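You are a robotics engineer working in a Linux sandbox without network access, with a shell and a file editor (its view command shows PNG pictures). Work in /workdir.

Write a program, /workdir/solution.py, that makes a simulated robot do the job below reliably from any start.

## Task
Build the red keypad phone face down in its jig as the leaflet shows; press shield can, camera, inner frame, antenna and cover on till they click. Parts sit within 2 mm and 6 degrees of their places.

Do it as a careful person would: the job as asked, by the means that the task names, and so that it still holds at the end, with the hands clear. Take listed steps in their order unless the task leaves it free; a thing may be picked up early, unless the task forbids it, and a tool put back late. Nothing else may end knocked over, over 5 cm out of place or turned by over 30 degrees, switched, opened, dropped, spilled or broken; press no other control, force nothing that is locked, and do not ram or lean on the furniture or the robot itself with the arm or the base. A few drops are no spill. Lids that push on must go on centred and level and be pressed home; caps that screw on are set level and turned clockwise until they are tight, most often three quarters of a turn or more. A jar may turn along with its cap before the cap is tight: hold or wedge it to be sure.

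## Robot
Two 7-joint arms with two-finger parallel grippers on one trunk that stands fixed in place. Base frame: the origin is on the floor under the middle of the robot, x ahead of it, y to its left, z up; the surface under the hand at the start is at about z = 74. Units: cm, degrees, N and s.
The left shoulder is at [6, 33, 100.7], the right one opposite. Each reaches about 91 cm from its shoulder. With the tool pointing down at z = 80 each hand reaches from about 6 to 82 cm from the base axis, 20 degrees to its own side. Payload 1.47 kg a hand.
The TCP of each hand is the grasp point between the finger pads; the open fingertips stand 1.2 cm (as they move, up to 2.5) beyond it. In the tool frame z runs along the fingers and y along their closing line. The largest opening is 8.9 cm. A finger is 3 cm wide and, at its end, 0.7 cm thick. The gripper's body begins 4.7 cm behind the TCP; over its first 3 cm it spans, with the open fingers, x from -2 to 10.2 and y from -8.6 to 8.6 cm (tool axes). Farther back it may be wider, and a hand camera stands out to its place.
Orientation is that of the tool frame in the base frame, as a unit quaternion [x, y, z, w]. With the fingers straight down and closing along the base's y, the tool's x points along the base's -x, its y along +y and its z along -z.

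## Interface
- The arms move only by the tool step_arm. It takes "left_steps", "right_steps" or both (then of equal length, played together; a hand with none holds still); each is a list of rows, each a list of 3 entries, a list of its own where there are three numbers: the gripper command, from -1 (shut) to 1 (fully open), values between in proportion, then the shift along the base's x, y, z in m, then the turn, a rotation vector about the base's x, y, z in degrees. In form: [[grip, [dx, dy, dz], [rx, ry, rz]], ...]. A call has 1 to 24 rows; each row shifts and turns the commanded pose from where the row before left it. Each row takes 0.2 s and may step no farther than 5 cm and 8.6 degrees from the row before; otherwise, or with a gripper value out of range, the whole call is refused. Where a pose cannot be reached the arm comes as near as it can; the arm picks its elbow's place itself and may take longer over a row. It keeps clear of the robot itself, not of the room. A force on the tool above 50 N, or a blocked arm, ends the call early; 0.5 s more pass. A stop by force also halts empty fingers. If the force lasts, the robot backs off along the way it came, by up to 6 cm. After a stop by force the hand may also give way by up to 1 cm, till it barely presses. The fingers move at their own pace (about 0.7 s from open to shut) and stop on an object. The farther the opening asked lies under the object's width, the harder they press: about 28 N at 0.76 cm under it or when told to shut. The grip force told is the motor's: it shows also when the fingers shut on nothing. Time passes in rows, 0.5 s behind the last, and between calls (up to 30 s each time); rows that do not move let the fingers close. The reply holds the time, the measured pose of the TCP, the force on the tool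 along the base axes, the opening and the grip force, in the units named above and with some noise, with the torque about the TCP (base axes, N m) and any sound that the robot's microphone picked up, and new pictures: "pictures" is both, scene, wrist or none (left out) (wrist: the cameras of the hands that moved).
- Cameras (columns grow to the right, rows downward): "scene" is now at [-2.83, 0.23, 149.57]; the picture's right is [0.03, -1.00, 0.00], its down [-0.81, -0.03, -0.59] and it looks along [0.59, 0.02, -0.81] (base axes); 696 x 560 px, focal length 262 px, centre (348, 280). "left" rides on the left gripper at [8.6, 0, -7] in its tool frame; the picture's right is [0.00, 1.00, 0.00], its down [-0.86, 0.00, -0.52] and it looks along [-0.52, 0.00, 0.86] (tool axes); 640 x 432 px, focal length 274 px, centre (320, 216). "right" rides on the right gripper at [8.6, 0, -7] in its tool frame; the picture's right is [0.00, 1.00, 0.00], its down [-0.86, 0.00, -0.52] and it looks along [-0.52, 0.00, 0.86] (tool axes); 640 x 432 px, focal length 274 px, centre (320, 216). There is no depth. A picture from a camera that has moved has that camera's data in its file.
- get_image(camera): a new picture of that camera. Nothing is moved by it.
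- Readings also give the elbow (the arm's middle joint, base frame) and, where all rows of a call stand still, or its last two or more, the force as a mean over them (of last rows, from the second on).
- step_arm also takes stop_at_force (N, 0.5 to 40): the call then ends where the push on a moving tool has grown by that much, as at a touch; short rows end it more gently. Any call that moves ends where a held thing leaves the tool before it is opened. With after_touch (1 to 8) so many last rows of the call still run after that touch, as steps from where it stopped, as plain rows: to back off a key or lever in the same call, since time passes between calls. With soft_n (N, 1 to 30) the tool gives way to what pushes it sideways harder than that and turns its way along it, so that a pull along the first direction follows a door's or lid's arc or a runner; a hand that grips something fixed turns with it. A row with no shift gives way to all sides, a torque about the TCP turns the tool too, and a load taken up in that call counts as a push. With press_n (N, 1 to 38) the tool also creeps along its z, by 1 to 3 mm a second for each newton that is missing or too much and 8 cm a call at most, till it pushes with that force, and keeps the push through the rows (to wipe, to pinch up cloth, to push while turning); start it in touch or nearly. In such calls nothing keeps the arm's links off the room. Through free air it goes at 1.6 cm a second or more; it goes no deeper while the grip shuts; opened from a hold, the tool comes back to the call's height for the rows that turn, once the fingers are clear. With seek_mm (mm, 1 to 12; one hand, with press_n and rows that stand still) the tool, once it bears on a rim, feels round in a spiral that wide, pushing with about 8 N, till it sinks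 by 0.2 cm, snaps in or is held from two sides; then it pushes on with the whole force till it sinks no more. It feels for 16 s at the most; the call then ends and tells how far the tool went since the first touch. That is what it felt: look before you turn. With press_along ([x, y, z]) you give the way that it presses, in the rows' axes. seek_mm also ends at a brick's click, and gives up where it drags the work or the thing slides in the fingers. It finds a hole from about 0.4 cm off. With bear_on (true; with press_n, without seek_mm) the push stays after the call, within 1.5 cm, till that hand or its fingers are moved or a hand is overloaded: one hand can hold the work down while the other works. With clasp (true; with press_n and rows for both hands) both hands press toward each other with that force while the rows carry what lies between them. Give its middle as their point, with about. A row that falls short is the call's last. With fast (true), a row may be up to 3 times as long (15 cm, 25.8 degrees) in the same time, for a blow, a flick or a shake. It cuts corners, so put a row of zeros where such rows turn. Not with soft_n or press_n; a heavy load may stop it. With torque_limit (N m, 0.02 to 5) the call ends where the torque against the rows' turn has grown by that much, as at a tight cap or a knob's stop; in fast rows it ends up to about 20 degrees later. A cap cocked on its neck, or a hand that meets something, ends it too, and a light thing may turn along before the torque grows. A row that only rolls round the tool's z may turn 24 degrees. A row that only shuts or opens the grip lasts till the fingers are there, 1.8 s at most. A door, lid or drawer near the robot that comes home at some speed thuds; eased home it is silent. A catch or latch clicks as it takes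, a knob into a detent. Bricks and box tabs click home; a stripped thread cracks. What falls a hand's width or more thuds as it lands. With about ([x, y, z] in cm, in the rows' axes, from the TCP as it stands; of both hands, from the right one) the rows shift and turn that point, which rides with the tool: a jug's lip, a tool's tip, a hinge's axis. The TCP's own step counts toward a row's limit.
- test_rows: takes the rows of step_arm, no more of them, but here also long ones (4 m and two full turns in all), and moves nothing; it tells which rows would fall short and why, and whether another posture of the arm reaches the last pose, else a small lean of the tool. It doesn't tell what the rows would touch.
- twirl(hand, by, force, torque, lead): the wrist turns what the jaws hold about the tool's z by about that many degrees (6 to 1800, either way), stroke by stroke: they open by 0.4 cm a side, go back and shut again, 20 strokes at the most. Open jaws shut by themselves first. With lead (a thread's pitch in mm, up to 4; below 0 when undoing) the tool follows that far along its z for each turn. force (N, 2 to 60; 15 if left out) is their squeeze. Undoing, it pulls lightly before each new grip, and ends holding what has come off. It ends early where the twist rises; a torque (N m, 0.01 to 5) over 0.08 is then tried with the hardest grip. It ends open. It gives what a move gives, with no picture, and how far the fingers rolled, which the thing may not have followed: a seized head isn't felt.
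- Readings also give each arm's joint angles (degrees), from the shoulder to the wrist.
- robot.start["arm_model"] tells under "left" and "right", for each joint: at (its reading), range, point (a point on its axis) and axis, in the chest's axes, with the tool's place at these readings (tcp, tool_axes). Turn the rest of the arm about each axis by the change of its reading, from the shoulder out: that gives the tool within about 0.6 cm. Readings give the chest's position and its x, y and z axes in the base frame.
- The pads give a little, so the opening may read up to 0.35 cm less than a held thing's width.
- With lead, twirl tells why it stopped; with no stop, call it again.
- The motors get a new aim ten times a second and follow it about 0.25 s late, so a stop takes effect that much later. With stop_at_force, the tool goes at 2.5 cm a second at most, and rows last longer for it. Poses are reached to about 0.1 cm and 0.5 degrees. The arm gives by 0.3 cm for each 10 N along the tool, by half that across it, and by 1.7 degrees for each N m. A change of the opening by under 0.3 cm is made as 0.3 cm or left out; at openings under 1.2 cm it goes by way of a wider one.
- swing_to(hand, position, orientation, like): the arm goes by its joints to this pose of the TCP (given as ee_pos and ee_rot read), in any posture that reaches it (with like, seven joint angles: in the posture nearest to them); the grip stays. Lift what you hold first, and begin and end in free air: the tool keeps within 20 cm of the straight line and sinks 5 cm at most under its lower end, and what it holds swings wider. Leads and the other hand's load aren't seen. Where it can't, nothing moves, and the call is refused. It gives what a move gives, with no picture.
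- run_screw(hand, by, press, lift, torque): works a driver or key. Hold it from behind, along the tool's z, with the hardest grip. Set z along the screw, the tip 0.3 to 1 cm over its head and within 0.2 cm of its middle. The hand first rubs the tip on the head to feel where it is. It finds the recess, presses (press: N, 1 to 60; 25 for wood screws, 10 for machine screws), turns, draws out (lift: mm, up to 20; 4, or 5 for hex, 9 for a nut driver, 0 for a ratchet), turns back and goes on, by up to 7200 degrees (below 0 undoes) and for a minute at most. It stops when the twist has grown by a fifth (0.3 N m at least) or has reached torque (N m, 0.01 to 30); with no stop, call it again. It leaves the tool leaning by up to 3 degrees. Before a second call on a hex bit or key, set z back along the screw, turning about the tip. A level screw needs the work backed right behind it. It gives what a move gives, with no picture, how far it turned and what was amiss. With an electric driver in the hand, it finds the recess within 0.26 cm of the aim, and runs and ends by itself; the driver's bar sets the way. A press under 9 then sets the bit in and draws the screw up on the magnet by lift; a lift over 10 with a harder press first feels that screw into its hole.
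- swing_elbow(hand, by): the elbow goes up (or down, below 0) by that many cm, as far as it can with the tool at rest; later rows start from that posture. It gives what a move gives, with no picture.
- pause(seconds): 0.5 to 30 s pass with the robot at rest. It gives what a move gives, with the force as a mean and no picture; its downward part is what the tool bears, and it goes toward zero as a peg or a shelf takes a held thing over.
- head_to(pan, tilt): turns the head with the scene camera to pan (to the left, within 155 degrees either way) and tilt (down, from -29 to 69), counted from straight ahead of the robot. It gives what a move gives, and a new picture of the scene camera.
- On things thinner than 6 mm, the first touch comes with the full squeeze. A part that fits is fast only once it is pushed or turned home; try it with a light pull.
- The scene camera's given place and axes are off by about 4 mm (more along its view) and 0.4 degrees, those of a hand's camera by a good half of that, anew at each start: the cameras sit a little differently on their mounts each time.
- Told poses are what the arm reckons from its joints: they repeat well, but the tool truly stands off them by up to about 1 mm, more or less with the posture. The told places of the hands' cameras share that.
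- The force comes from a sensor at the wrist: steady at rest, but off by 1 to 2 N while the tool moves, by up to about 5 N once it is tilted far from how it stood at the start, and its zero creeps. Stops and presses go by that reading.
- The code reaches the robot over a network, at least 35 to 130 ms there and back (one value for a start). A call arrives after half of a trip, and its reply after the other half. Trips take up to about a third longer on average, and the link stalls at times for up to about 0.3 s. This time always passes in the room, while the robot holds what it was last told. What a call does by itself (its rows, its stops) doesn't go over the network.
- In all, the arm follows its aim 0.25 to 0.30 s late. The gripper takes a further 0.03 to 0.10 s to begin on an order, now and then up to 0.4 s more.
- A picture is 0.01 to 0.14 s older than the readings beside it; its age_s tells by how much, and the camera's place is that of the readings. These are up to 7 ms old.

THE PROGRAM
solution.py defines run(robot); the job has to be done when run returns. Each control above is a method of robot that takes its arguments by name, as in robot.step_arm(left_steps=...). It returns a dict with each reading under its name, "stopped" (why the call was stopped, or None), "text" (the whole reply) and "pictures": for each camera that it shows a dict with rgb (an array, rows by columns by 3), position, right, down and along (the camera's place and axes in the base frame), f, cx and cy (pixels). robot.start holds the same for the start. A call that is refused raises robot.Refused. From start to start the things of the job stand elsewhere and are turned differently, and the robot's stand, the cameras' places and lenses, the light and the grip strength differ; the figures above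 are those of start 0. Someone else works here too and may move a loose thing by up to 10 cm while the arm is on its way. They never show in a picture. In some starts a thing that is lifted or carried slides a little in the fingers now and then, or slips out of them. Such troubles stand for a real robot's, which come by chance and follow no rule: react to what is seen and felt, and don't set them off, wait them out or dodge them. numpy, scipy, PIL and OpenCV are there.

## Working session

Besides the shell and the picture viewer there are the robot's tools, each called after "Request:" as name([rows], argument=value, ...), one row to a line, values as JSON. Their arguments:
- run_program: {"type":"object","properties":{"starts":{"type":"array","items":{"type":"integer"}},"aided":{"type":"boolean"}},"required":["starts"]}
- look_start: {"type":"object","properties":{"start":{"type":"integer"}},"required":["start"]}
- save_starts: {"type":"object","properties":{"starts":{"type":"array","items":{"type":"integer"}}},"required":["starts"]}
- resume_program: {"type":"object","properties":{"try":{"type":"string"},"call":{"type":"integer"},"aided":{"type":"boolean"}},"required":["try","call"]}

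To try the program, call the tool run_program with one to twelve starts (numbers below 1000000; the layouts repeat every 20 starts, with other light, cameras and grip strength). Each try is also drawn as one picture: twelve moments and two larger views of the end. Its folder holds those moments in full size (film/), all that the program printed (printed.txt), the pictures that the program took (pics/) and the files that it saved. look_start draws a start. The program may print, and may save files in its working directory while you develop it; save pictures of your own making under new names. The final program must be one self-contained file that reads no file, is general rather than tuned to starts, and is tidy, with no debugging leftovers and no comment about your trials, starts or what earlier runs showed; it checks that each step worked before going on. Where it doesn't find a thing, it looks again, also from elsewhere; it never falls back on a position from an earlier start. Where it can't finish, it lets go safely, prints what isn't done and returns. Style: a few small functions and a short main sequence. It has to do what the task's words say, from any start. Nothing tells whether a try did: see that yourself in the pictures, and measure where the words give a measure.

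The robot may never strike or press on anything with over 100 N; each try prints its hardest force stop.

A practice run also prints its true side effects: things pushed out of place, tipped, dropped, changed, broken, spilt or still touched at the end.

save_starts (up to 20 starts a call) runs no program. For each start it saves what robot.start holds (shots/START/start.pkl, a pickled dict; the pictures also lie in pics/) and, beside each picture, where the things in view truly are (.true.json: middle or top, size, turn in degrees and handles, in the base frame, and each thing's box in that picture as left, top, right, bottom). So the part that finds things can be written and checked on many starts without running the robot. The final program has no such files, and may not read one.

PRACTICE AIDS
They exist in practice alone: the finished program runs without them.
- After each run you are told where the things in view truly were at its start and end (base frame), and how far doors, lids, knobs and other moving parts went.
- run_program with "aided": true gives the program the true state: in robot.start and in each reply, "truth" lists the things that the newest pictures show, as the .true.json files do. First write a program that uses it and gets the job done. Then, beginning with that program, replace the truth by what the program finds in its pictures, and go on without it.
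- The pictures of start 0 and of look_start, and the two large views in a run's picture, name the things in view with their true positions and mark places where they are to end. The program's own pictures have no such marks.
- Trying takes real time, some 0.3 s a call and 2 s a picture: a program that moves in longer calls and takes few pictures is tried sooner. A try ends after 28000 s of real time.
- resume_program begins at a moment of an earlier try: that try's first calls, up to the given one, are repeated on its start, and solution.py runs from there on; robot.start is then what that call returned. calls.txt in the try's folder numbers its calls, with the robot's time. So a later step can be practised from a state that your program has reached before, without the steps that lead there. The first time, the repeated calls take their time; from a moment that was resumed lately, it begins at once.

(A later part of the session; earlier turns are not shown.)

```bash
cd /workdir && wc -l src/*.py && cat src/a_shapes.py src/b_models.py
```

```text
   87 src/a_shapes.py
   53 src/b_models.py
  179 src/c_vision.py
  128 src/c_wfind.py
  155 src/d_hand.py
  118 src/e_bench.py
  222 src/f_steps.py
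   65 src/g_main.py
 1007 total
"""Builds the red keypad phone in its jig.

Every part is described by its outline and print. Template matching finds a part, and fitting the
description's edges to pictures of a hand camera measures it. Lengths are in cm, angles in degrees.
A part's own frame has x towards the phone's earpiece end, y to the left and z = 0 in its top face.
"""
import copy
from collections import namedtuple

import cv2
import numpy as np
from numpy.lib.stride_tricks import sliding_window_view
from scipy.spatial.transform import Rotation

TABLE, MAT_TOP = 74.0, 74.6

# ---------------------------------------------------------------- what the parts look like

MAT, WHITE, BLACK = (100, 145, 185), (220, 215, 200), (35, 35, 35)
RED, GREEN, BLUE = (175, 40, 38), (35, 105, 55), (50, 85, 170)
GOLD, YELLOW, ORANGE = (205, 170, 70), (235, 195, 45), (220, 120, 40)
GREY, SILVER, CREAM = (100, 100, 100), (180, 180, 180), (240, 200, 120)


def box(x, y, long, wide, radius=0.0):
    """The corners of a rounded rectangle, counter-clockwise."""
    arc = np.linspace(0, np.pi / 2, 7 if radius else 1)
    corners = []
    for k, sign in enumerate(((1, 1), (-1, 1), (-1, -1), (1, -1))):
        middle = np.array([x, y]) + np.array(sign) * (np.array([long, wide]) / 2 - radius)
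        corners.append(middle + radius * np.c_[np.cos(arc + k * np.pi / 2), np.sin(arc + k * np.pi / 2)])
    return np.vstack(corners)


def disc(x, y, diameter):
    return box(x, y, diameter, diameter, diameter / 2)


def patch(polygon, colour, z=0.0, depth=0.0):
    """A flat print (no depth), a solid that reaches down from z, or a pit (depth below zero)."""
    return np.array(polygon, float), colour, z, depth


class Shape:
    """Patches, the first being the body, and points along their edges.
    Turned by symmetry degrees it is the same again; 0 means round."""

    def __init__(self, *patches, symmetry=360):
        self.patches, self.symmetry = patches, symmetry
        self.size = np.ptp(patches[0][0], axis=0)
        self.low = np.r_[-self.size / 2, patches[0][2] - patches[0][3]]
        self.high = np.r_[self.size / 2, max(z for _, _, z, _ in patches)]
        self.crest = max(z for polygon, _, z, _ in patches if (polygon.min(0) * polygon.max(0) < 0).all())
        spacing = np.clip(self.size.max() / 50, 0.06, 0.14)
        rows = []
        for index, (polygon, colour, z, depth) in enumerate(patches):
            points, normals = along_edges(polygon, spacing)
            tone = np.zeros((len(points), 3))
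            if not depth:
                tone = self.colour_at(points + 0.03 * normals) - self.colour_at(points - 0.03 * normals)
            ones = np.ones(len(points))
            rows.append(np.c_[points, z * ones, normals * (-1 if depth < 0 else 1), abs(depth) * ones, tone, index * ones])
        rows = np.vstack(rows)
        rows = rows[(rows[:, 5] > 0) | rows[:, 6:9].any(axis=1)]
        self.points, self.normals = rows[:, :3], np.c_[rows[:, 3:5], np.zeros(len(rows))]
        self.depths, self.index = rows[:, 5], rows[:, 9]
        self.tones = rows[:, 6:9] / np.maximum(np.linalg.norm(rows[:, 6:9], axis=1, keepdims=True), 1)

    def colour_at(self, points):
        colours = np.tile(np.array(MAT, float), (len(points), 1))
        for polygon, colour, _, _ in self.patches:
            inside = [cv2.pointPolygonTest(polygon.astype('f4'), tuple(p), False) > 0 for p in points]
            colours[inside] = colour
        return colours


def along_edges(polygon, spacing):
    """Evenly spaced points on a polygon and their outward normals."""
    sides = np.roll(polygon, -1, axis=0) - polygon
    lengths = np.linalg.norm(sides, axis=1)
    ends = np.cumsum(lengths)
    count = max(8, 4 * round(ends[-1] / spacing / 4))
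    at = (np.arange(count) + 0.5) * ends[-1] / count
    side = np.searchsorted(ends, at)
    tangents = sides[side] / lengths[side, None]
    return polygon[side] + tangents * (at - ends[side] + lengths[side])[:, None], tangents[:, ::-1] * (1, -1)



PIN_HOLES = ((5.3, 1.8), (-5.6, -1.5))
SHAPES = {
    'shell': Shape(patch(box(0, 0, 12.58, 5.58, 0.95), RED, 0.21, 0.39),
                   patch(box(0, 0, 12.19, 5.19, 0.75), RED, 0.365, 0.15),
                   patch(box(2.1, 0, 4.2, 3.4), BLACK),
                   patch(box(-2.9, 0, 4.2, 4.0, 0.35), WHITE, -0.05, -0.13),
                   patch(box(5.22, 0, 1.23, 1.93, 0.2), BLACK, 0.18, 0.17),
                   patch(box(5.22, 0, 0.98, 1.68, 0.1), RED, 0.18, -0.17)),
    'keymat': Shape(patch(box(0, 0, 4.58, 4.48, 0.2), WHITE, 0, 0.3),
                    patch(disc(1.49, 0, 1.26), BLACK), patch(disc(1.49, 0, 0.81), WHITE),
                    *[patch(disc(0.37 - 0.69 * i, 1.25 * j, 0.365), GREY) for i in range(4) for j in (-1, 0, 1)]),
    'screen': Shape(patch(box(0, 0, 4.6, 3.8, 0.1), WHITE, -0.02, 0.3),
                    patch(box(0, 0, 4.3, 3.5), SILVER),
                    patch(box(-1.325, 0, 1.64, 1.97), ORANGE), patch(box(-0.905, 0, 0.44, 1.26), BLACK)),
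    'earpiece': Shape(patch(box(0, 0, 0.89, 1.59, 0.25), GOLD, -0.025, 0.335), patch(box(0, 0, 0.5, 1.0), BLACK),
                      symmetry=180),
    'main board': Shape(patch(box(0, 0, 12.0, 5.0, 0.65), GREEN, 0, 0.08),
                        patch(box(0.8, 0, 1.5, 2.5), BLACK),
                        *[patch(box(0.8 + i, 0.5 * j, 0.32, 0.26), GOLD) for i in (-0.3, 0.3) for j in (-1, 0, 1)],
                        patch(box(-1.55, 0.95, 0.9, 0.9), BLACK, 0.09, 0.09),
                        patch(box(-1.5, -0.9, 0.6, 1.0), BLACK, 0.09, 0.09),
                        patch(box(3.9, -1.7, 1.78, 0.99, 0.15), BLACK, 0.22, 0.21),
                        patch(box(-3.8, 0, 2.3, 3.1), GOLD),
                        patch(box(-3.85, 0.55, 1.1, 1.1), BLACK, 0.09, 0.09),
                        patch(box(-3.85, -0.65, 0.9, 0.7), BLACK, 0.09, 0.09)),
    'shield can': Shape(patch(box(0, 0, 2.2, 3.0, 0.1), SILVER, 0, 0.3),
                        *[patch(disc(0.1 + 0.5 * i, 0.5 * j, 0.28), GREY) for i in (-1, 0, 1) for j in range(-2, 3)]),
    'camera': Shape(patch(box(0, 0, 1.185, 1.185, 0.05), BLACK, 0, 0.57), patch(disc(0, 0, 0.9), BLACK, 0.28, 0.27),
                    symmetry=90),
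    'sim card': Shape(patch([(0.75, 1.25), (-0.75, 1.25), (-0.75, -0.95), (-0.45, -1.25), (0.75, -1.25)],
                            YELLOW, 0, 0.02),
                      patch([(0, -1.0), (0.45, -0.25), (0.15, -0.25), (0.15, 0.88), (-0.15, 0.88),
                             (-0.15, -0.25), (-0.45, -0.25)], BLACK)),
    'motor': Shape(patch(box(0, 0, 1.5, 0.7, 0.12), BLUE, -0.08, 0.52), patch(box(0, 0, 1.0, 0.36), WHITE),
                   symmetry=180),
    'inner frame': Shape(patch(box(0, 0, 12.1, 5.1, 0.7), GREY, 0, 0.47),
                         patch(box(4.1, 0, 1.3, 1.3, 0.1), MAT, 0, -0.01),
                         patch(box(3.9, -1.7, 1.65, 0.86, 0.1), MAT, 0, -0.01),
                         patch(box(0.8, 0, 1.2, 2.2, 0.1), MAT, 0, -0.01),
                         patch(box(2.35, -0.8, 0.3, 1.4), GOLD),
                         *[patch(disc(x, y, 0.34), BLACK) for x, y in PIN_HOLES]),
    'antenna': Shape(patch(box(0, 0, 0.8, 2.58, 0.05), ORANGE, -0.02, 0.41),
                     *[patch(box(x, 0, 0.1, 2.2), CREAM) for x in (-0.19, 0, 0.19)], symmetry=180),
    'loudspeaker': Shape(patch(disc(0, 0, 1.92), SILVER, 0, 0.45),
                         patch(disc(0, 0, 1.5), BLACK), patch(disc(0, 0, 0.6), SILVER), symmetry=0),
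    'battery': Shape(patch(box(0, 0, 5.18, 3.58, 0.2), WHITE, -0.02, 0.46),
                     patch(box(1.985, 0, 1.0, 3.4), ORANGE),
                     *[patch(box(2.063, y, 0.55, 0.28), CREAM) for y in (-0.34, -0.75, -1.16)]),
    'cover': Shape(patch(box(0, 0, 12.58, 5.58, 0.95), RED, -0.04, 1.48),
                   patch(box(4.1, 0, 1.6, 1.6, 0.7), BLACK)),
}
```

```bash
cd /workdir && cat src/c_vision.py src/c_wfind.py
```

```text
# ---------------------------------------------------------------- poses and pictures


def pose(position=(0, 0, 0), turn=(0, 0, 0)):
    """A 4 x 4 pose from a position and a rotation vector."""
    matrix = np.eye(4)
    matrix[:3, :3] = Rotation.from_rotvec(np.array(turn, float), degrees=True).as_matrix()
    matrix[:3, 3] = position
    return matrix


def flat(position, yaw=0.0):
    return pose(position, (0, 0, yaw))


def raised(place, by):
    return pose((0, 0, by)) @ place


def at_least(place, height):
    return raised(place, max(0, height - place[2, 3]))


def apart(one, other):
    return np.linalg.norm((one - other)[:2, 3])


def apply(matrix, points):
    return points @ matrix[:3, :3].T + matrix[:3, 3]


def turn_of(matrix):
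    return Rotation.from_matrix(matrix[:3, :3]).as_rotvec(degrees=True)


def yaw_of(matrix):
    return np.degrees(np.arctan2(matrix[1, 0], matrix[0, 0]))


def tilt_of(matrix):
    return np.degrees(np.arccos(np.clip(matrix[2, 2], -1, 1)))


inv = np.linalg.inv


class View:
    """A picture, its camera's pose, and boxes (pose, low corner, high corner) that block the sight."""

    def __init__(self, picture, mount=np.eye(4), blinds=(), hand=None):
        self.rgb = cv2.GaussianBlur(picture['rgb'].astype('f4'), (0, 0), 0.6)
        self.told = pose(picture['position'])
        self.told[:3, :3] = Rotation.from_matrix(np.c_[picture['right'], picture['down'], picture['along']]).as_matrix()
        self.camera = self.told @ mount
        self.focal, self.centre = picture['f'], np.array([picture['cx'], picture['cy']]) - 0.5
        self.blinds, self.hand = list(blinds), hand

    def behind(self, things):
        """The same view, with these shapes at their places blocking the sight as well."""
        view = copy.copy(self)
        view.blinds = self.blinds + [(place, shape.low - 0.1, shape.high + 0.1) for shape, place in things]
        return view

    def from_hand(self):
        """The same view in the frame of the hand that took it."""
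        view, back = copy.copy(self), inv(self.hand)
        view.camera, view.blinds = back @ self.camera, [(back @ place, *box) for place, *box in self.blinds]
        return view

    def project(self, points, camera=None):
        local = apply(inv(self.camera if camera is None else camera), points)
        return self.focal * local[..., :2] / np.maximum(local[..., 2:], 1e-3) + self.centre

    def sees(self, points):
        pixels = self.project(points)
        seen = ((pixels > 3) & (pixels < np.array(self.rgb.shape[1::-1]) - 4)).all(axis=-1)
        for frame, low, high in self.blinds:
            eye = apply(inv(frame), self.camera[:3, 3])
            ray = apply(inv(frame), points) - eye + 1e-9
            one, other = (np.moveaxis((corner - eye) / ray, -1, 0).copy() for corner in (low, high))
            enters, leaves = np.minimum(one, other).max(axis=0), np.maximum(one, other).min(axis=0)
            seen &= (enters > leaves) | (enters > 1) | (leaves < 0)
        return seen

    def sample(self, pixels, blur=0):
        pixels = pixels.astype('f4')
        rgb = cv2.GaussianBlur(self.rgb, (0, 0), blur) if blur else self.rgb
        return cv2.remap(rgb, pixels[..., 0], pixels[..., 1], cv2.INTER_LINEAR, borderMode=cv2.BORDER_REPLICATE)


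def visible_edges(shape, place, view):
    """The edge points that a view shows: in the part's frame, as pixels, their normals there, their numbers."""
    eye = apply(inv(place), view.camera[:3, 3])
    points = shape.points.copy()
    wall_shows = ((eye - points) * shape.normals).sum(axis=1) > 0
    points[:, 2] -= shape.depths * wall_shows
    numbers = np.flatnonzero(view.sees(apply(place, points)))
    points = points[numbers]
    pixels = view.project(apply(place, points))
    tangents = view.project(apply(place, points + 0.01 * np.cross((0, 0, 1), shape.normals[numbers]))) - pixels
    normals = tangents[:, ::-1] * (-1, 1) / np.linalg.norm(tangents, axis=1, keepdims=True)
    return points, pixels, normals, numbers


def edge_strength(view, pixels, normals, tones):
    """How fast the colour changes along the normals: in the print's sense, or in any for an outline."""
    change = view.sample(pixels + 0.7 * normals[:, None]) - view.sample(pixels - 0.7 * normals[:, None])
    printed = tones.any(axis=1)[:, None]
    return np.where(printed, np.einsum('ijk,ik->ij', change, tones), np.linalg.norm(change, axis=2))


def best_shift(shape, place, view, span):
    """The shift in pixels, up to span, that lays the part's edges best on those of the picture."""
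    _, pixels, normals, numbers = visible_edges(shape, place, view)
    if len(pixels) < 10 or not span:
        return np.zeros(2)
    shifts = np.mgrid[-span:span + 1, -span:span + 1].reshape(2, -1).T
    strength = edge_strength(view, pixels[:, None] + shifts, normals, shape.tones[numbers])
    return shifts[np.tanh(np.maximum(strength, 0) / 40).sum(axis=0).argmax()]


def match_edges(shape, place, view, reach, span=0):
    """Pairs edge points with the nearest strong edges of the picture, up to reach pixels off."""
    points, pixels, normals, numbers = visible_edges(shape, place, view)
    if not len(points):
        return points, pixels, normals, np.zeros(0), numbers
    pixels = pixels + best_shift(shape, place, view, span)
    offsets = np.arange(-reach - 0.5, reach + 0.6, 0.5)
    strength = edge_strength(view, pixels[:, None] + offsets[:, None] * normals[:, None], normals, shape.tones[numbers])
    before, here, after = strength[:, :-2], strength[:, 1:-1], strength[:, 2:]
    peaks = np.where((here > before) & (here >= after), here * np.exp(-(offsets[1:-1] / reach) ** 2), 0)
    best = np.arange(len(points)), peaks.argmax(axis=1)
    bend = np.minimum(before[best] - 2 * here[best] + after[best], -1e-6)
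    shift = offsets[1:-1][best[1]] + 0.25 * np.clip((before[best] - after[best]) / bend, -1, 1)
    weights = np.clip((here[best] - 6) / 24, 0, 1) * (peaks[best] > 0)
    return points, pixels + shift[:, None] * normals, normals, weights, numbers


def fit(shape, guess, views, spread, mount_spread=(0,) * 6, span=0):
    """Fits a pose to the views. spread tells how far it may lie from the guess (3 shifts, 3 turns, in
    the part's axes), mount_spread how far the camera may sit from where the views have it.
    Returns the pose, the share of edge points that agree with it, and the change to the camera."""
    spread = np.r_[spread, mount_spread, [0.008] * 3 * len(views)]
    free = np.flatnonzero(spread)

    def unpack(values):
        full = np.zeros(len(spread))
        full[free] = values * spread[free]
        mount = pose(full[6:9], full[9:12])
        cameras = [pose(shake) @ camera @ mount for shake, camera in zip(full[12:].reshape(-1, 3), told)]
        return guess @ pose(full[:3], full[3:6]), cameras, mount

    def misses(values):
        place, cameras, _ = unpack(values)
        return np.concatenate([((view.project(apply(place, points), camera) - targets) * normals).sum(axis=1)
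                               for view, camera, (points, targets, normals, _, _) in zip(views, cameras, matches)])

    told = [view.camera for view in views]
    values = np.zeros(len(free))
    for reach, span in ((3, span), (3, 0), (2, 0), (1.5, 0), (1.5, 0)):
        place, cameras, _ = unpack(values)
        for view, camera in zip(views, cameras):
            view.camera = camera
        matches = [match_edges(shape, place, view, reach, span) for view in views]
        strengths = np.concatenate([match[3] for match in matches])
        miss = misses(values)
        slopes = np.array([misses(values + step) - miss for step in 1e-3 * np.eye(len(free))]).T / 1e-3
        step = np.zeros(len(free))
        for width in (4 * span + 0.25 * reach,) + (0.25 * reach,) * 4:
            weights = strengths / (1 + ((miss + slopes @ step) / width) ** 2) / 0.6 ** 2
            step = -np.linalg.solve(slopes.T * weights @ slopes + np.eye(len(free)), slopes.T * weights @ miss + values)
        values = values + step
    for view, camera in zip(views, told):
        view.camera = camera
    agree = (strengths > 0.1) & (np.abs(misses(values)) < 0.7)
    place, _, mount = unpack(values)
    return place, agree.sum() / max(len(agree), 20), mount



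# ---------------------------------------------------------------- finding things in a picture


def top_view(view, level, scale, spread=1.3):
    """The level plane below a camera as seen from above: its colours, what of it is seen, and its points."""
    eye = view.camera[:3, 3]
    height = eye[2] - level
    steps = np.arange(-spread * height, spread * height, 1 / scale)
    points = np.stack(np.meshgrid(eye[0] + steps, eye[1] + steps, [level]), axis=-1)[:, :, 0]
    left, top, wide, high = cv2.boundingRect(view.sees(points[::4, ::4]).astype('u1'))
    points = points[4 * top:4 * (top + high) + 1, 4 * left:4 * (left + wide) + 1]
    return view.sample(view.project(points), blur=0.3 * view.focal / height / scale), view.sees(points), points


def blueness(image):
    return (image[..., 2] - image[..., 0]) / (image.mean(axis=-1) + 20)


def find_mat(view):
    """The middle of the largest blue area on the table, or None."""
    image, seen, points = top_view(view, TABLE, 1, 1.6)
    blue = seen & (blueness(image) > 0.19)
    outlines = cv2.findContours(cv2.morphologyEx(blue.astype('u1'), cv2.MORPH_OPEN, np.ones((3, 3))),
                                cv2.RETR_EXTERNAL, cv2.CHAIN_APPROX_NONE)[0]
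    outline = max(outlines, key=cv2.contourArea, default=None)
    if outline is None or cv2.contourArea(outline) < 800:
        return None
    column, row = cv2.minAreaRect(outline)[0]
    return points[round(row), round(column)]


def layers_of(image):
    """Per pixel: the colour (brightness counts for less than hue), its square, and the direction of an edge."""
    colour = (image - 0.5 * image.mean(axis=2, keepdims=True)) / 100
    dx, dy = (cv2.Sobel(image, -1, *order, scale=1 / 8) for order in ((1, 0), (0, 1)))
    xx, yy, xy = ((one * other).sum(axis=2, keepdims=True) for one, other in ((dx, dx), (dy, dy), (dx, dy)))
    return np.dstack([colour, (colour ** 2).sum(axis=2), np.dstack([xx - yy, 2 * xy]) / (xx + yy + 64)])


def template(shape, yaw, scale):
    """Weights for the layers and a constant, which add up to 1 for a perfect likeness of the part."""
    half = int(np.linalg.norm(shape.size) / 2 * scale) + 7
    image = np.full((8 * half + 4, 8 * half + 4, 4), (*MAT, 0), 'u1')
    for polygon, colour, _, _ in shape.patches:
        corners = (polygon @ flat((0, 0, 0), yaw)[:2, :2].T * scale + half) * 4 + 1.5
        cv2.fillPoly(image, [np.round(corners).astype('i4')], (*colour, 255))
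    image = cv2.resize(image, None, fx=0.25, fy=0.25, interpolation=cv2.INTER_AREA)
    image = cv2.GaussianBlur(image.astype('f4'), (0, 0), 0.7)
    layers, body = layers_of(image[..., :3].copy()), image[..., 3] ** 2
    margin = (cv2.dilate(body, np.ones((11, 11))) > 1000) & (cv2.dilate(body, np.ones((3, 3))) < 1000)
    area = (body / body.sum() + 0.15 * margin / margin.sum()).astype('f4')[..., None]
    edges = layers[..., 4:] / (layers[..., 4:] ** 2).sum()
    return np.dstack([2 * layers[..., :3] * area, -area, edges]), -(layers[..., 3:4] * area).sum()


def best_matches(layers, seen, yaws, weights, constants):
    """The most promising pixels, found with the mean templates of a few sectors, and their scores by yaw."""
    layers = np.pad(layers, [(weights.shape[1] // 2,) * 2] * 2 + [(0, 0)], 'edge')
    sectors = yaws % 180 // 45
    means = [weights[sectors == sector].mean(axis=0) for sector in set(sectors)]
    rough = np.max([sum(cv2.matchTemplate(layers[..., k:k + 3], mean[..., k:k + 3], cv2.TM_CCORR) for k in (0, 3))
                    for mean in means], axis=0)
    spots = np.unravel_index(np.argsort(np.where(seen, -rough, np.inf), axis=None)[:800], seen.shape)
    windows = sliding_window_view(layers, weights.shape[1:])[spots]
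    return spots, windows.reshape(len(windows), -1) @ weights.reshape(len(yaws), -1).T + constants


def sightings(shape, views, level):
    """Level poses of what looks like the part with its top near that level, the best first."""
    scale = np.clip(18 / shape.size.max(), 3, 7)
    yaws = np.arange(0, shape.symmetry or 1, 5 if shape.size.max() > 8 else 10)
    weights, constants = map(np.array, zip(*(template(shape, yaw, scale) for yaw in yaws)))
    found = []
    for view in views:
        image, seen, points = top_view(view, level, scale)
        blue = blueness(image)
        mat = np.median(image[seen & (blue >= np.percentile(blue[seen], 90) - 0.12)], axis=0)
        layers = layers_of(np.where(seen[..., None], image / (mat + 1), 1) * np.array(MAT, 'f4'))
        spots, scores = best_matches(layers, seen, yaws, weights, constants)
        rays = points[spots] - view.camera[:3, 3]
        slant = (rays[:, :2] ** 2).sum(axis=1) / rays[:, 2] ** 2
        found += zip(scores.max(axis=1) - 0.05 * slant, points[spots], yaws[scores.argmax(axis=1)])
    distinct = []
    for score, point, yaw in sorted(found, key=lambda sighting: -sighting[0]):
        if score > 0.25 and all(np.linalg.norm(point - other[:3, 3]) > 2 for other in distinct):
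            distinct.append(flat(point, yaw))
    return distinct


def solids_of(shape):
    return [np.vstack([np.insert(polygon, 2, level, axis=1) for level in (z, z - depth)])
            for polygon, _, z, depth in shape.patches]


def silhouette(shape, place, eye, middle, scale, half):
    """A part's outline as it falls on the level plane through middle, seen from the eye."""
    image = np.zeros((2 * half + 1, 2 * half + 1), 'f4')
    for corners in solids_of(shape):
        rays = apply(place, corners) - eye
        points = (eye + rays * (middle[2] - eye[2]) / rays[:, 2:] - middle)[:, :2] * scale + half
        cv2.fillConvexPoly(image, cv2.convexHull(np.round(16 * points).astype('i4')), 1, shift=4)
    return image


def resting_poses(shape, middle, levels):
    """The ways in which the camera may lie: upright, on its side, on its lens's rim or on its lens."""
    corners = np.vstack(solids_of(shape))
    for tilt, period in ((0, 90), (90, 360), (117, 360), (178, 90)):
        for yaw in range(0, period, 10):
            place = flat(middle, yaw) @ pose(turn=(0, tilt, 0)) @ pose((0, 0, 0.2))
            yield from (raised(place, level - apply(place, corners)[:, 2].min()) for level in levels)


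def fit_block(shape, rough, views, on_mat, scale=20, half=30, span=24):
    """The resting pose whose outline best covers what is not blue (on the mat) or dark, and how well, up to 1."""
    middle, steps = np.r_[rough[:2, 3], MAT_TOP + 0.3], np.arange(-half - span, half + span + 1) / scale
    points = middle + np.stack(np.meshgrid(steps, steps, [0]), axis=-1)[:, :, 0]
    images = [view.sample(view.project(points)) @ np.array((-1, 0, 1) if on_mat else (1, 1, 1), 'f4') for view in views]
    masks = [np.clip((0.63 - image / np.median(image)) / 0.15, -1, 1) for image in images]
    results = []
    for place in resting_poses(shape, middle, [MAT_TOP] if on_mat else [TABLE, TABLE + 0.3, MAT_TOP]):
        outlines = [silhouette(shape, place, view.camera[:3, 3], middle, scale, half) for view in views]
        _, score, _, at = cv2.minMaxLoc(sum(cv2.matchTemplate(*pair, cv2.TM_CCORR) for pair in zip(masks, outlines)))
        results.append((score, pose((*(np.array(at) - span) / scale, 0)) @ place, score / np.sum(outlines)))
    log('   lies', [(int(r[0]), round(tilt_of(r[1])), int(np.degrees(np.arctan2(r[1][1, 2], r[1][0, 2])))) for r in sorted(results, key=lambda r: -r[0])[:6]])  #dev
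    return max(results, key=lambda result: result[0])[1:]
```

```bash
cd /workdir && cat src/d_hand.py src/e_bench.py
```

```text
# ---------------------------------------------------------------- a hand

WIDEST, REACH = 8.9, 70
FLIP = pose(turn=(0, 180, 0))
POSTURE = [30, -10, -10, 112, -3, 78, -120]


class Trouble(Exception):
    """Something did not go as planned."""


def finger_length(gap):
    """How far the fingertips stand beyond the TCP."""
    return np.interp(gap, (0, 2, 3, 4, 5, 5.6, 7, 8.9), (2.46, 2.55, 2.52, 2.45, 2.33, 2.24, 1.92, 1.25))


class Hand:
    """An arm. Its place is the TCP's pose, with z up the fingers and x away from the camera."""

    def __init__(self, robot, side):
        self.robot, self.side = robot, side
        self.sign = 1 if side == 'left' else -1
        self.mount, self.opening, self.held_width = np.eye(4), WIDEST, 0
        self.phone = None
        self.read(robot.start)

    def read(self, reply):
        turn = Rotation.from_quat(reply[self.side + '_ee_rot']).as_rotvec(degrees=True)
        self.place = pose(reply[self.side + '_ee_pos'], turn) @ FLIP
        self.gap = reply[self.side + '_finger_gap']
        if self.gap < self.held_width - 0.3:
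            self.held_width = 0
            raise Trouble('it slipped out of the fingers')
        return reply

    def stretch(self, place):
        """How far a place lies from the shoulder, seen from above."""
        return np.hypot(place[0, 3] - 6, place[1, 3] - 33 * self.sign)

    def strain(self, place):
        """How far the wrist has to turn for a place: very much, where it would meet its stop."""
        yaw = self.sign * self.terms(place)[3]
        inward = np.degrees(np.arctan2(33 - self.sign * place[1, 3], place[0, 3] - 6))
        return abs(yaw) + 1000 * (yaw < min(-inward - 10, -15))

    def terms(self, place):
        """Position, yaw within the wrist's range, and lean."""
        yaw = self.sign * ((self.sign * yaw_of(place) + 70) % 360 - 70)
        return np.r_[place[:3, 3], yaw, turn_of(flat((0, 0, 0), -yaw) @ place)]

    def rows(self, targets, stride):
        """Rows that lead from the present place through the targets."""
        rows, before = [], self.place
        for target in targets:
            one, other = self.terms(before), self.terms(target)
            count = 1 + int(max(np.linalg.norm((other - one)[:3]) / stride, np.linalg.norm((other - one)[3:]) / 8))
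            for terms in np.linspace(one, other, count + 1)[1:]:
                place = flat(terms[:3], terms[3]) @ pose(turn=terms[4:])
                rows.append([2 * self.opening / WIDEST - 1, list((place - before)[:3, 3] / 100),
                             list(turn_of(place @ inv(before)))])
                before = place
        return rows

    def move(self, *targets, stride=4.0, rest=1, **options):
        rows = self.rows(list(targets) + [targets[-1]] * rest, stride)
        for first in range(0, len(rows), 24):
            reply = self.read(self.robot.step_arm(**{self.side + '_steps': rows[first:first + 24]}, **options))
            if reply['stopped']:
                if 'stop_at_force' not in options: log('   STOPPED', reply['stopped'])  #dev
                break
        return reply

    def swing(self, target):
        """Goes by the joints, which brings the arm into its usual posture."""
        self.move(at_least(self.place, TABLE + 18))
        quaternion = Rotation.from_matrix((target @ FLIP)[:3, :3]).as_quat()
        self.read(self.robot.swing_to(hand=self.side, position=list(target[:3, 3]), orientation=list(quaternion),
                                      like=POSTURE))

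    def park(self):
        self.swing(flat((42, 48 * self.sign, TABLE + 26), 60 * self.sign))

    def travel(self, target):
        """Goes up, across and down to the target."""
        level = max(TABLE + 6.8, target[2, 3])
        self.move(at_least(self.place, level), at_least(target, level), target)
        if not self.is_at(target):
            log('   SHORT', fmt(inv(target) @ self.place))  #dev
            self.swing(at_least(target, TABLE + 18))
            self.move(target)
        if not self.is_at(target):
            raise Trouble('the hand could not get there')

    def is_at(self, target):
        miss = inv(target) @ self.place
        return np.linalg.norm(miss[:3, 3]) < 0.6 and np.linalg.norm(turn_of(miss)) < 3

    def settle(self, target, within=0.02, tries=10):
        """Lands on the target again and again, until it is hit that closely."""
        self.move(target)
        for attempt in range(tries):
            if np.abs((target - self.place)[:3, 3] / (1, 1, 2)).max() <= within * (1 + attempt / tries):
                break
            self.move(raised(target, 0.3), target)

    def lower(self, target):
        """Goes slowly down to the target, and tells whether it touched something on the way."""
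        return bool(self.move(target, stride=0.2, stop_at_force=2.5)['stopped'])

    def feel(self, by=1.8):
        """Goes down till it bears lightly on something, and tells how high the fingertips are then."""
        if not self.lower(raised(self.place, -by)):
            raise Trouble('nothing was felt under the fingers')
        self.move(self.place, rest=3, press_n=4)
        return self.tip_height()

    def tip_height(self):
        return self.place[2, 3] - finger_length(self.gap)

    def grip(self, opening):
        self.opening, self.held_width = np.clip(opening, 0, WIDEST), 0
        return self.move(self.place)

    def let_go(self, slack=0.6):
        """Sets down what it still holds, and rises."""
        if self.held_width:
            self.held_width = 0
            self.lower(raised(self.place, -7))
        self.grip(self.gap + slack)
        self.move(raised(self.place, 1.5), stride=0.7)

    def look(self):
        """A view from the hand's camera, in which the fingers block the sight."""
        picture = self.move(self.place, rest=0, pictures='wrist')['pictures'][self.side]
        tip, half = finger_length(self.gap), self.gap / 2
        blinds = [(self.place, np.array([-3, -9, 4.5]), np.array([3, 9, 20]))]
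        for side in (self.place, self.place @ flat((0, 0, 0), 180)):
            blinds += [(side, np.array([-1.6, half - 0.1, -tip - 0.1]), np.array([1.6, half + 0.9, 3])),
                       (side, np.array([-1.6, half, 1.5 - tip]), np.array([1.6, half + 1.6, 6])),
                       (side, np.array([-1.8, half - 1, 4 - tip]), np.array([1.8, 9, 6]))]
        return View(picture, self.mount, blinds, self.place)

    def stereo(self, above, farthest):
        """Views from beside a place, where x stays under farthest, and from the place itself."""
        sides = [above @ pose((x, y * self.sign, 0)) for x in (4.5, 0, -4) for y in (5, -5)]
        side = min(sides, key=lambda place: max(0, self.stretch(place) - REACH, place[0, 3] - farthest))
        views = []
        if not self.held_width:
            self.opening = WIDEST
        for place in (side, above):
            self.travel(place)
            views.append(self.look())
        return views


# ---------------------------------------------------------------- the leaflet

# A part's top goes to seat in the frame of its base. The jaws take it turned by turn, off its middle by offset,
# and with their tips depth under its top.
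Step = namedtuple('Step', 'name base seat turn offset depth clicks')
STEPS = [Step('keymat', 'shell', (-2.9, 0, 0.27), 0, (0, 0), 0.45, False),
         Step('screen', 'shell', (2.1, 0, 0.32), 90, (0, 0), 0.45, False),
         Step('earpiece', 'shell', (5.22, 0, 0.39), 0, (0, 0), 0.42, False),
         Step('main board', 'shell', (0, 0, 0.52), 0, (0, 0), 0.48, False),
         Step('shield can', 'main board', (-3.8, 0, 0.3), 0, (0, 0), 0.42, True),
         Step('camera', 'main board', (4.1, 0, 0.59), 0, (0, 0), 0.44, True),
         Step('sim card', 'main board', (0.8, 0, 0.07), 0, (0, 0), 0.45, False),
         Step('motor', 'main board', (3.9, -1.7, 0.61), 90, (0, -0.6), 0.45, False),
         Step('inner frame', 'main board', (0, 0, 0.49), 0, (0, 0), 0.42, True),
         Step('antenna', 'inner frame', (5.36, -0.36, 0.46), 0, (0, 0), 0.45, True),
         Step('loudspeaker', 'inner frame', (-4.4, 0.4, 0.45), 0, (0, 0), 0.42, False),
         Step('battery', 'inner frame', (0.05, 0, 0.51), 0, (0, 0), 0.42, False),
         Step('cover', 'inner frame', (0, 0, 0.69), 0, (0, 0), 0.8, True)]


# ---------------------------------------------------------------- the work place

MAT_MIDDLE, MAT_SIZE, FREE_SPOT = np.array([-4, 0]), np.array([32, 68]), (-13, 0, 0)    # in the phone's frame
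SURVEYS = ([(-10, 19), (5, 19), (-10, -19), (5, -19)],
           [(-14, 5), (-3, 31), (9, 10), (-14, -5), (-3, -31), (9, -10)])


class Bench:
    """The two hands, the mat, where the parts lay at first, and where those in the phone now sit."""

    def __init__(self, robot, hands):
        self.hands, self.active = hands, None
        self.mat = look_for_mat(robot)
        self.first_places, self.seats = {}, {'shell': np.eye(4)}
        self.first_views = self.survey(SURVEYS[0])
        for name in sorted(SHAPES, key=lambda name: name == 'camera'):
            for place in self.candidates(name, self.first_views)[:1]:
                self.first_places[name] = place

    def use(self, hand):
        """Gets the other hand out of the way."""
        if self.active not in (None, hand):
            self.active.park()
        self.active = hand
        return hand

    def hand_for(self, *places):
        return self.use(min(self.hands, key=lambda hand: max(hand.stretch(place) for place in places)))

    def seat_of(self, step):
        return self.active.phone @ self.seats[step.base] @ flat(step.seat)

    def survey(self, spots):
        views = []
        for x, y in spots:
            hand = self.use(self.hands[y < 0])
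            hand.opening = WIDEST
            hand.travel(flat((min(self.mat[0] + x, 62), self.mat[1] + y, TABLE + 19)))
            views.append(hand.look())
        return views

    def candidates(self, name, views):
        """Where the views may show the part, leaving out other parts and their black stands."""
        def taken(place):
            return any((np.abs(inv(other) @ place)[:2, 3] < SHAPES[other_name].size / 2 + 0.3).all()
                       for other_name, other in self.first_places.items()
                       if other_name != name and (other_name not in self.seats or name == 'camera'))

        return [place for place in sightings(SHAPES[name], views, TABLE + 1.0 - SHAPES[name].low[2])
                if not taken(place)]

    def guesses(self, name, views):
        """Places to look at for a part: from these views, then from new ones, then from elsewhere."""
        yield from self.candidates(name, views)[:2]
        for spots in SURVEYS:
            yield from self.candidates(name, self.survey(spots))[:2]

    def stereo(self, above):
        return self.active.stereo(above, farthest=self.mat[0] + 14)


def look_for_mat(robot):
    for pan, tilt in ((0, 50), (0, 38), (25, 50), (-25, 50)):
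        middle = find_mat(View(robot.head_to(pan=pan, tilt=tilt)['pictures']['scene']))
        if middle is not None:
            return middle
    raise Trouble('the mat was not found')


def calibrate(bench, hand, shell):
    """Measures the empty shell with this hand, and with it how the camera sits on the hand."""
    shape, views = SHAPES['shell'], []
    bench.use(hand)
    for x, y, yaw in ((0, 4, 0), (0, -4, 0), (4, 0, 0), (3, 3, 90), (-3, 3, 90)):
        hand.travel(flat(shell[:3, 3] + (x, y * hand.sign, 5.5), yaw * hand.sign))
        views.append(hand.look())
    shell = fit(shape, shell, views, (0.5, 0.5, 0.3, 0, 0, 3), (0.2, 0.2, 0.2, 0.3, 0.3, 0.3), span=16)[0]
    hand.opening = 4.6
    hand.travel(raised(shell, 4.2))
    shell[2, 3] = hand.feel(2.5) - shape.high[2]
    hand.move(raised(hand.place, 2))
    for span in (14, 6, 3, 0):
        shell, share, change = fit(shape, shell, views, (0.5, 0.5, 0, 0, 0, 3), (0.2,) * 3 + (0.3,) * 3, span)
        hand.mount = hand.mount @ change
        for view in views:
            view.camera = view.told @ hand.mount
        log('cal', hand.side, fmt(shell), '%.2f' % share, fmt(hand.mount))  #dev
    hand.phone, hand.opening = shell, WIDEST
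    return share > 0.7


def find_phone(bench):
    for shell in bench.guesses('shell', bench.first_views):
        if all(calibrate(bench, hand, shell) for hand in bench.hands[::-1]):
            return
    raise Trouble('the shell was not found')
```

```bash
cd /workdir && cat src/f_steps.py src/g_main.py
```

```text
# ---------------------------------------------------------------- picking a part up


def width_of(step):
    return SHAPES[step.name].size[0 if step.turn else 1]


def grasp_for(bench, step, part):
    """One of the part's poses that look the same and the hand's pose in its frame: those that suit the wrist."""
    hand, seat = bench.active, bench.seat_of(step)
    height = finger_length(width_of(step)) - step.depth
    ways = [(part @ flat((0, 0, 0), turn), flat((*step.offset, height), step.turn + flip))
            for turn in range(0, 360, SHAPES[step.name].symmetry or 10) for flip in (0, 180)]
    return min(ways, key=lambda way: 1.1 * hand.strain(way[0] @ way[1]) + hand.strain(seat @ way[1]))


def squeeze(hand, narrowest, widest):
    """Shuts the jaws on a thing of a width between these, and lifts it."""
    hand.grip(narrowest - 0.8)
    log('gap', hand.gap, narrowest)  #dev
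    if not narrowest - 0.3 < hand.gap < widest + 0.3:
        raise Trouble('the fingers missed it')
    hand.held_width = narrowest
    hand.move(raised(hand.place, 1.5), stride=0.8)


def pick(bench, step, part):
    """Takes the part, after letting it find its middle between the jaws. Returns its pose in the hand."""
    hand, width = bench.active, width_of(step)
    part, grasp = grasp_for(bench, step, part)
    hand.opening = width + 0.7
    hand.travel(raised(part @ grasp, 1.5))
    if hand.lower(part @ grasp):
        log('   TOUCHED', fmt(inv(part @ grasp) @ hand.place))  #dev
        hand.settle(at_least(part @ grasp, hand.place[2, 3] + 0.08), within=0.03, tries=3)
    else:
        hand.settle(part @ grasp, within=0.03, tries=5)
    held = inv(hand.place) @ part
    for opening in (0.1, -0.8, 0.35):
        hand.grip(width + opening)
    squeeze(hand, width, width)
    return held


def way_off_mat(phone, place):
    """How far a place lies beyond the mat's nearest edge, and the yaw that points out over that edge."""
    at = (inv(phone) @ place)[:2, 3] - MAT_MIDDLE
    axis = np.argmax(np.abs(at) - MAT_SIZE / 2)
    return abs(at[axis]) - MAT_SIZE[axis] / 2, yaw_of(phone) + 90 * axis + 180 * (at[axis] < 0)


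def is_over_jig(phone, place):
    return (np.abs(inv(phone) @ place)[:2, 3] < (7.5, 4)).all()


def stand_up(hand, camera, on_mat):
    """Takes the camera with a corner of the fingers and sets it down at a free spot, which it returns.
    One that lies on the mat is tipped back onto its base on the way."""
    middle = flat(apply(camera, np.array([0, 0, -0.15])))
    yaw = np.degrees(np.arctan2(camera[1, 2], camera[0, 2])) if on_mat else way_off_mat(hand.phone, camera)[1]
    grasp = middle @ flat((0, 0, finger_length(1.2) - 0.3), yaw + 180) @ pose((-0.8, 0, 0))
    tip_it = on_mat and (inv(hand.phone) @ camera)[0, 3] < 5
    if not tip_it:
        grasp = min(grasp, grasp @ flat((0, 0, 0), 180), key=hand.strain)
    hand.opening = 2.6
    hand.travel(raised(grasp, 2))
    if hand.lower(grasp):
        hand.move(raised(hand.place, 0.08))
    held = inv(hand.place) @ middle
    squeeze(hand, 0.85, 1.7)
    spot = flat((*(hand.phone @ flat(FREE_SPOT))[:2, 3], MAT_TOP + 0.6))
    turn = flat((0, 0, 0), 90 * hand.sign) @ pose(turn=(0, 62, 0)) if tip_it else np.eye(4)
    hand.travel(pose(spot[:3, 3] + (0, 0, 1.5) - apply(turn, held[:3, 3])) @ turn)
    log('   tipped', tip_it, fmt(hand.place))  #dev
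    hand.let_go(slack=1.2)
    return spot


def fit_loose(shape, start, views):
    """The pose of a loose part at whatever height and either way round, and the share of edges that agree."""
    tilt, yaw = 4 * (shape.size.max() > 8), 5 * bool(shape.symmetry)

    def best(starts, span):
        return max((fit(shape, start, views, (0.5, 0.5, 0.5, tilt, tilt, yaw), span=span)[:2] for start in starts),
                   key=lambda result: result[1])

    place = best([raised(start, z) for z in (-0.4, 0.3)], 10)[0]
    return best([place @ flat((0, 0, 0), turn) for turn in (0, 180)[:1 + (shape.symmetry == 360)]], 2)


def measure(bench, step, rough):
    """Looks closely at a loose part, and follows it if it has been moved. Returns its pose or None.
    A camera that has tumbled, or lies at the mat's edge, is first stood up."""
    shape = SHAPES[step.name]
    for _ in range(6):
        hand = bench.hand_for(rough, bench.seat_of(step))
        above = raised(np.matmul(*grasp_for(bench, step, rough)), 3)
        views = bench.stereo(flat(above[:3, 3]) if step.name == 'camera' else above)
        near = [place for place in bench.candidates(step.name, views) if apart(place, rough) < 14]
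        start = next((place for place in near if apart(place, rough) < 2), rough)
        if step.name == 'camera' and not is_over_jig(hand.phone, start):
            on_mat = way_off_mat(hand.phone, start)[0] < -1.8
            start, share = fit_block(shape, start, views, on_mat)
            log('block', fmt(start), 'tilt %d' % tilt_of(start), '%.2f' % share, truth(step.name)); show('block', shape, start, views)  #dev
            if share > 0.5 and (tilt_of(start) > 10 or not on_mat):
                rough = stand_up(hand, start, on_mat)
                continue
        part, share = fit_loose(shape, start, views)
        log('found', hand.side, fmt(part), '%.2f' % share, truth(step.name)); show('found ' + step.name, shape, part, views)  #dev
        if share > 0.55:
            return part
        if not near or apart(near[0], rough) < 2:
            break
        log('   MOVED', fmt(rough), fmt(near[0]))  #dev
        rough = near[0]
    return None


def find(bench, step, views):
    for rough in bench.guesses(step.name, views):
        part = measure(bench, step, rough)
        if part is not None:
            return part
    raise Trouble('it was not found')


# ---------------------------------------------------------------- putting it in


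def measure_base(bench, step, views):
    """Measures what the part goes onto again, if the views show enough of it."""
    hand, names = bench.active, list(bench.seats)
    above = [(SHAPES[name], hand.phone @ bench.seats[name]) for name in names[names.index(step.base) + 1:]]
    views = [view.behind(above) for view in views]
    base, share, _ = fit(SHAPES[step.base], hand.phone @ bench.seats[step.base], views, (0.2, 0.2, 0, 0, 0, 1), span=4)
    log('  base', fmt(inv(hand.phone @ bench.seats[step.base]) @ base), '%.2f' % share)  #dev
    if share < 0.6: show('base ' + step.name, SHAPES[step.base], base, views)  #dev
    if share > 0.55:
        hand.phone = base @ inv(bench.seats[step.base])


def aim(bench, step, held):
    """Measures part and seat in the same pictures. Returns the hand's pose that brings them together."""
    shape = SHAPES[step.name]
    views = bench.stereo(raised(bench.seat_of(step) @ inv(held), 2.6))
    tilt = 2 if shape.size.max() > 4 else 0.7
    seen, share, _ = fit(shape, held, [view.from_hand() for view in views],
                         (0.2, 0.1, 0.015, tilt, tilt, 1 * bool(shape.symmetry)), span=6)
    log('held', fmt(inv(held) @ seen), '%.2f' % share); show('held ' + step.name, shape, seen, [view.from_hand() for view in views])  #dev
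    if share > 0.45:
        held = seen
    measure_base(bench, step, [view.behind([(shape, view.hand @ held)]) for view in views])
    return bench.seat_of(step) @ ERR(step) @ inv(held)


def play_of(step):
    """How high a part may stand when it lies in its seat, before it has been pressed."""
    return 0.18 if step.clicks else 0.06


def put(hand, step, target):
    """Lowers the part till it or the fingers touch, and lets go."""
    hand.settle(raised(target, 1.1))
    hand.held_width = 0
    hand.feel()
    height = hand.place[2, 3] - target[2, 3]
    log('down', '%.2f' % height, (hand.place - target)[:2, 3])  #dev
    if height > play_of(step):
        hand.settle(raised(target, height + 0.06))
    else:
        hand.move(raised(hand.place, 0.03))
    hand.let_go(slack=0.4)


def inspect(bench, step):
    """The part's pose in the frame of its seat."""
    shape = SHAPES[step.name]
    views = bench.stereo(raised(bench.seat_of(step), 5))
    spread = (0.3, 0.3, 0.15, 4, 4, 4 * bool(shape.symmetry))
    part, share, _ = fit(shape, raised(bench.seat_of(step), 0.05), views, spread, span=8)
    show('seat ' + step.name, shape, part, views)  #dev
    if step.name not in ('inner frame', 'cover'):
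        measure_base(bench, step, [view.behind([(shape, part)]) for view in views])
    log('LOOK', fmt(inv(bench.seat_of(step)) @ part), '%.2f' % share, truth(step.name))  #dev
    if share < 0.45:
        raise Trouble('it was not seen in its place')
    return inv(bench.seat_of(step)) @ part


def touch_top(bench, step, off):
    """Sets the shut fingertips on the part, and tells how far it stands above its seat."""
    hand, seat, crest = bench.active, bench.seat_of(step), SHAPES[step.name].crest
    hand.opening = 0
    top = raised(flat((seat @ off)[:3, 3]), crest + finger_length(0))
    hand.move(raised(top, 2.5), raised(top, 0.6), rest=2)
    return hand.feel() - crest - seat[2, 3]


def dip_of(step, off):
    """By how much the part's far ends stand higher than its near ends."""
    return off[2, :2] * SHAPES[step.name].size


def stroke(bench, step, off):
    """Draws the part with the fingertips towards its seat, and farther towards where it dips in."""
    hand, dip = bench.active, dip_of(step, off)
    way = -(off[:2, 3] + 0.5 * dip)
    way = way * (1 + (0.2 if np.linalg.norm(dip) > 0.1 else 0.15) / np.linalg.norm(way))
    hand.move(pose((*way, 0)) @ hand.place @ flat((0, 0, 0), -yaw_of(off)), stride=0.05, rest=2, press_n=4)
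    log('STROKE', way, '%.2f' % (hand.tip_height() - SHAPES[step.name].crest - bench.seat_of(step)[2, 3]))  #dev


def press_home(hand):
    """Presses harder and harder, and tells whether the part was heard to click."""
    for force in (20, 28, 35):
        reply = hand.move(hand.place, rest=6, press_n=force)
        log('press', force, '%.2f' % hand.tip_height(), notes(reply))  #dev
        if 'snap' in reply['text']:
            return True
    return False


def seat(bench, step):
    """Strokes the part until it looks and feels seated, and presses it on if it has to click."""
    hand = bench.active
    for strokes in range(8):
        off = inspect(bench, step)
        height = touch_top(bench, step, off)
        log('FEEL %.2f' % height)  #dev
        if height < -0.15:
            raise Trouble('it was not felt in its place')
        looks_level = np.linalg.norm(dip_of(step, off)) < 0.14 and off[2, 3] < 0.15
        done = height < play_of(step) + 0.01 * strokes and (step.clicks or looks_level or strokes > 2)
        if done and step.clicks:
            done = press_home(hand) or (strokes > 0 and height < 0.05)
        elif not done:
            stroke(bench, step, off)
        hand.move(raised(hand.place, 1.5), stride=0.7)
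        if done:
            return
    raise Trouble('it did not go into its seat')


def lies_at_seat(bench, step, part):
    off = inv(bench.seat_of(step)) @ grasp_for(bench, step, part)[0]
    return np.linalg.norm(off[:2, 3]) < 0.4 and abs(yaw_of(off)) < 8


def install(bench, step):
    """Fetches a part and seats it. After a mishap it looks for the part again, first under the hand."""
    views = bench.first_views
    for attempt in range(4):
        try:
            part = find(bench, step, views)
            if attempt > 1 or not lies_at_seat(bench, step, part):
                put(bench.active, step, aim(bench, step, pick(bench, step, part)))
            seat(bench, step)
            bench.seats[step.name] = bench.seats[step.base] @ flat(step.seat)
            return
        except Trouble as trouble:
            print(f'{step.name}: {trouble}')
            log('TROUBLE', trouble)  #dev
            bench.active.let_go()
            views = bench.stereo(flat((*bench.active.place[:2, 3], TABLE + 9)))
    raise Trouble('it could not be put in')


def run(robot):
    robot = Spy(robot)  #dev
    hands, to_do = (Hand(robot, 'left'), Hand(robot, 'right')), list(STEPS)
    try:
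        for hand in hands:
            hand.park()
        bench = Bench(robot, hands)
        find_phone(bench)
        while to_do:
            log('=====', to_do[0].name, round(time.time() - DEV['t0']))  #dev
            install(bench, to_do[0])
            to_do.pop(0)
        print('The phone is built.')
    except (Trouble, robot.Refused) as trouble:
        print(f'Stopped at the {to_do[0].name}: {trouble}. Not put in:', ', '.join(step.name for step in to_do))
    for hand in hands:
        hand.let_go()
        hand.park()
```

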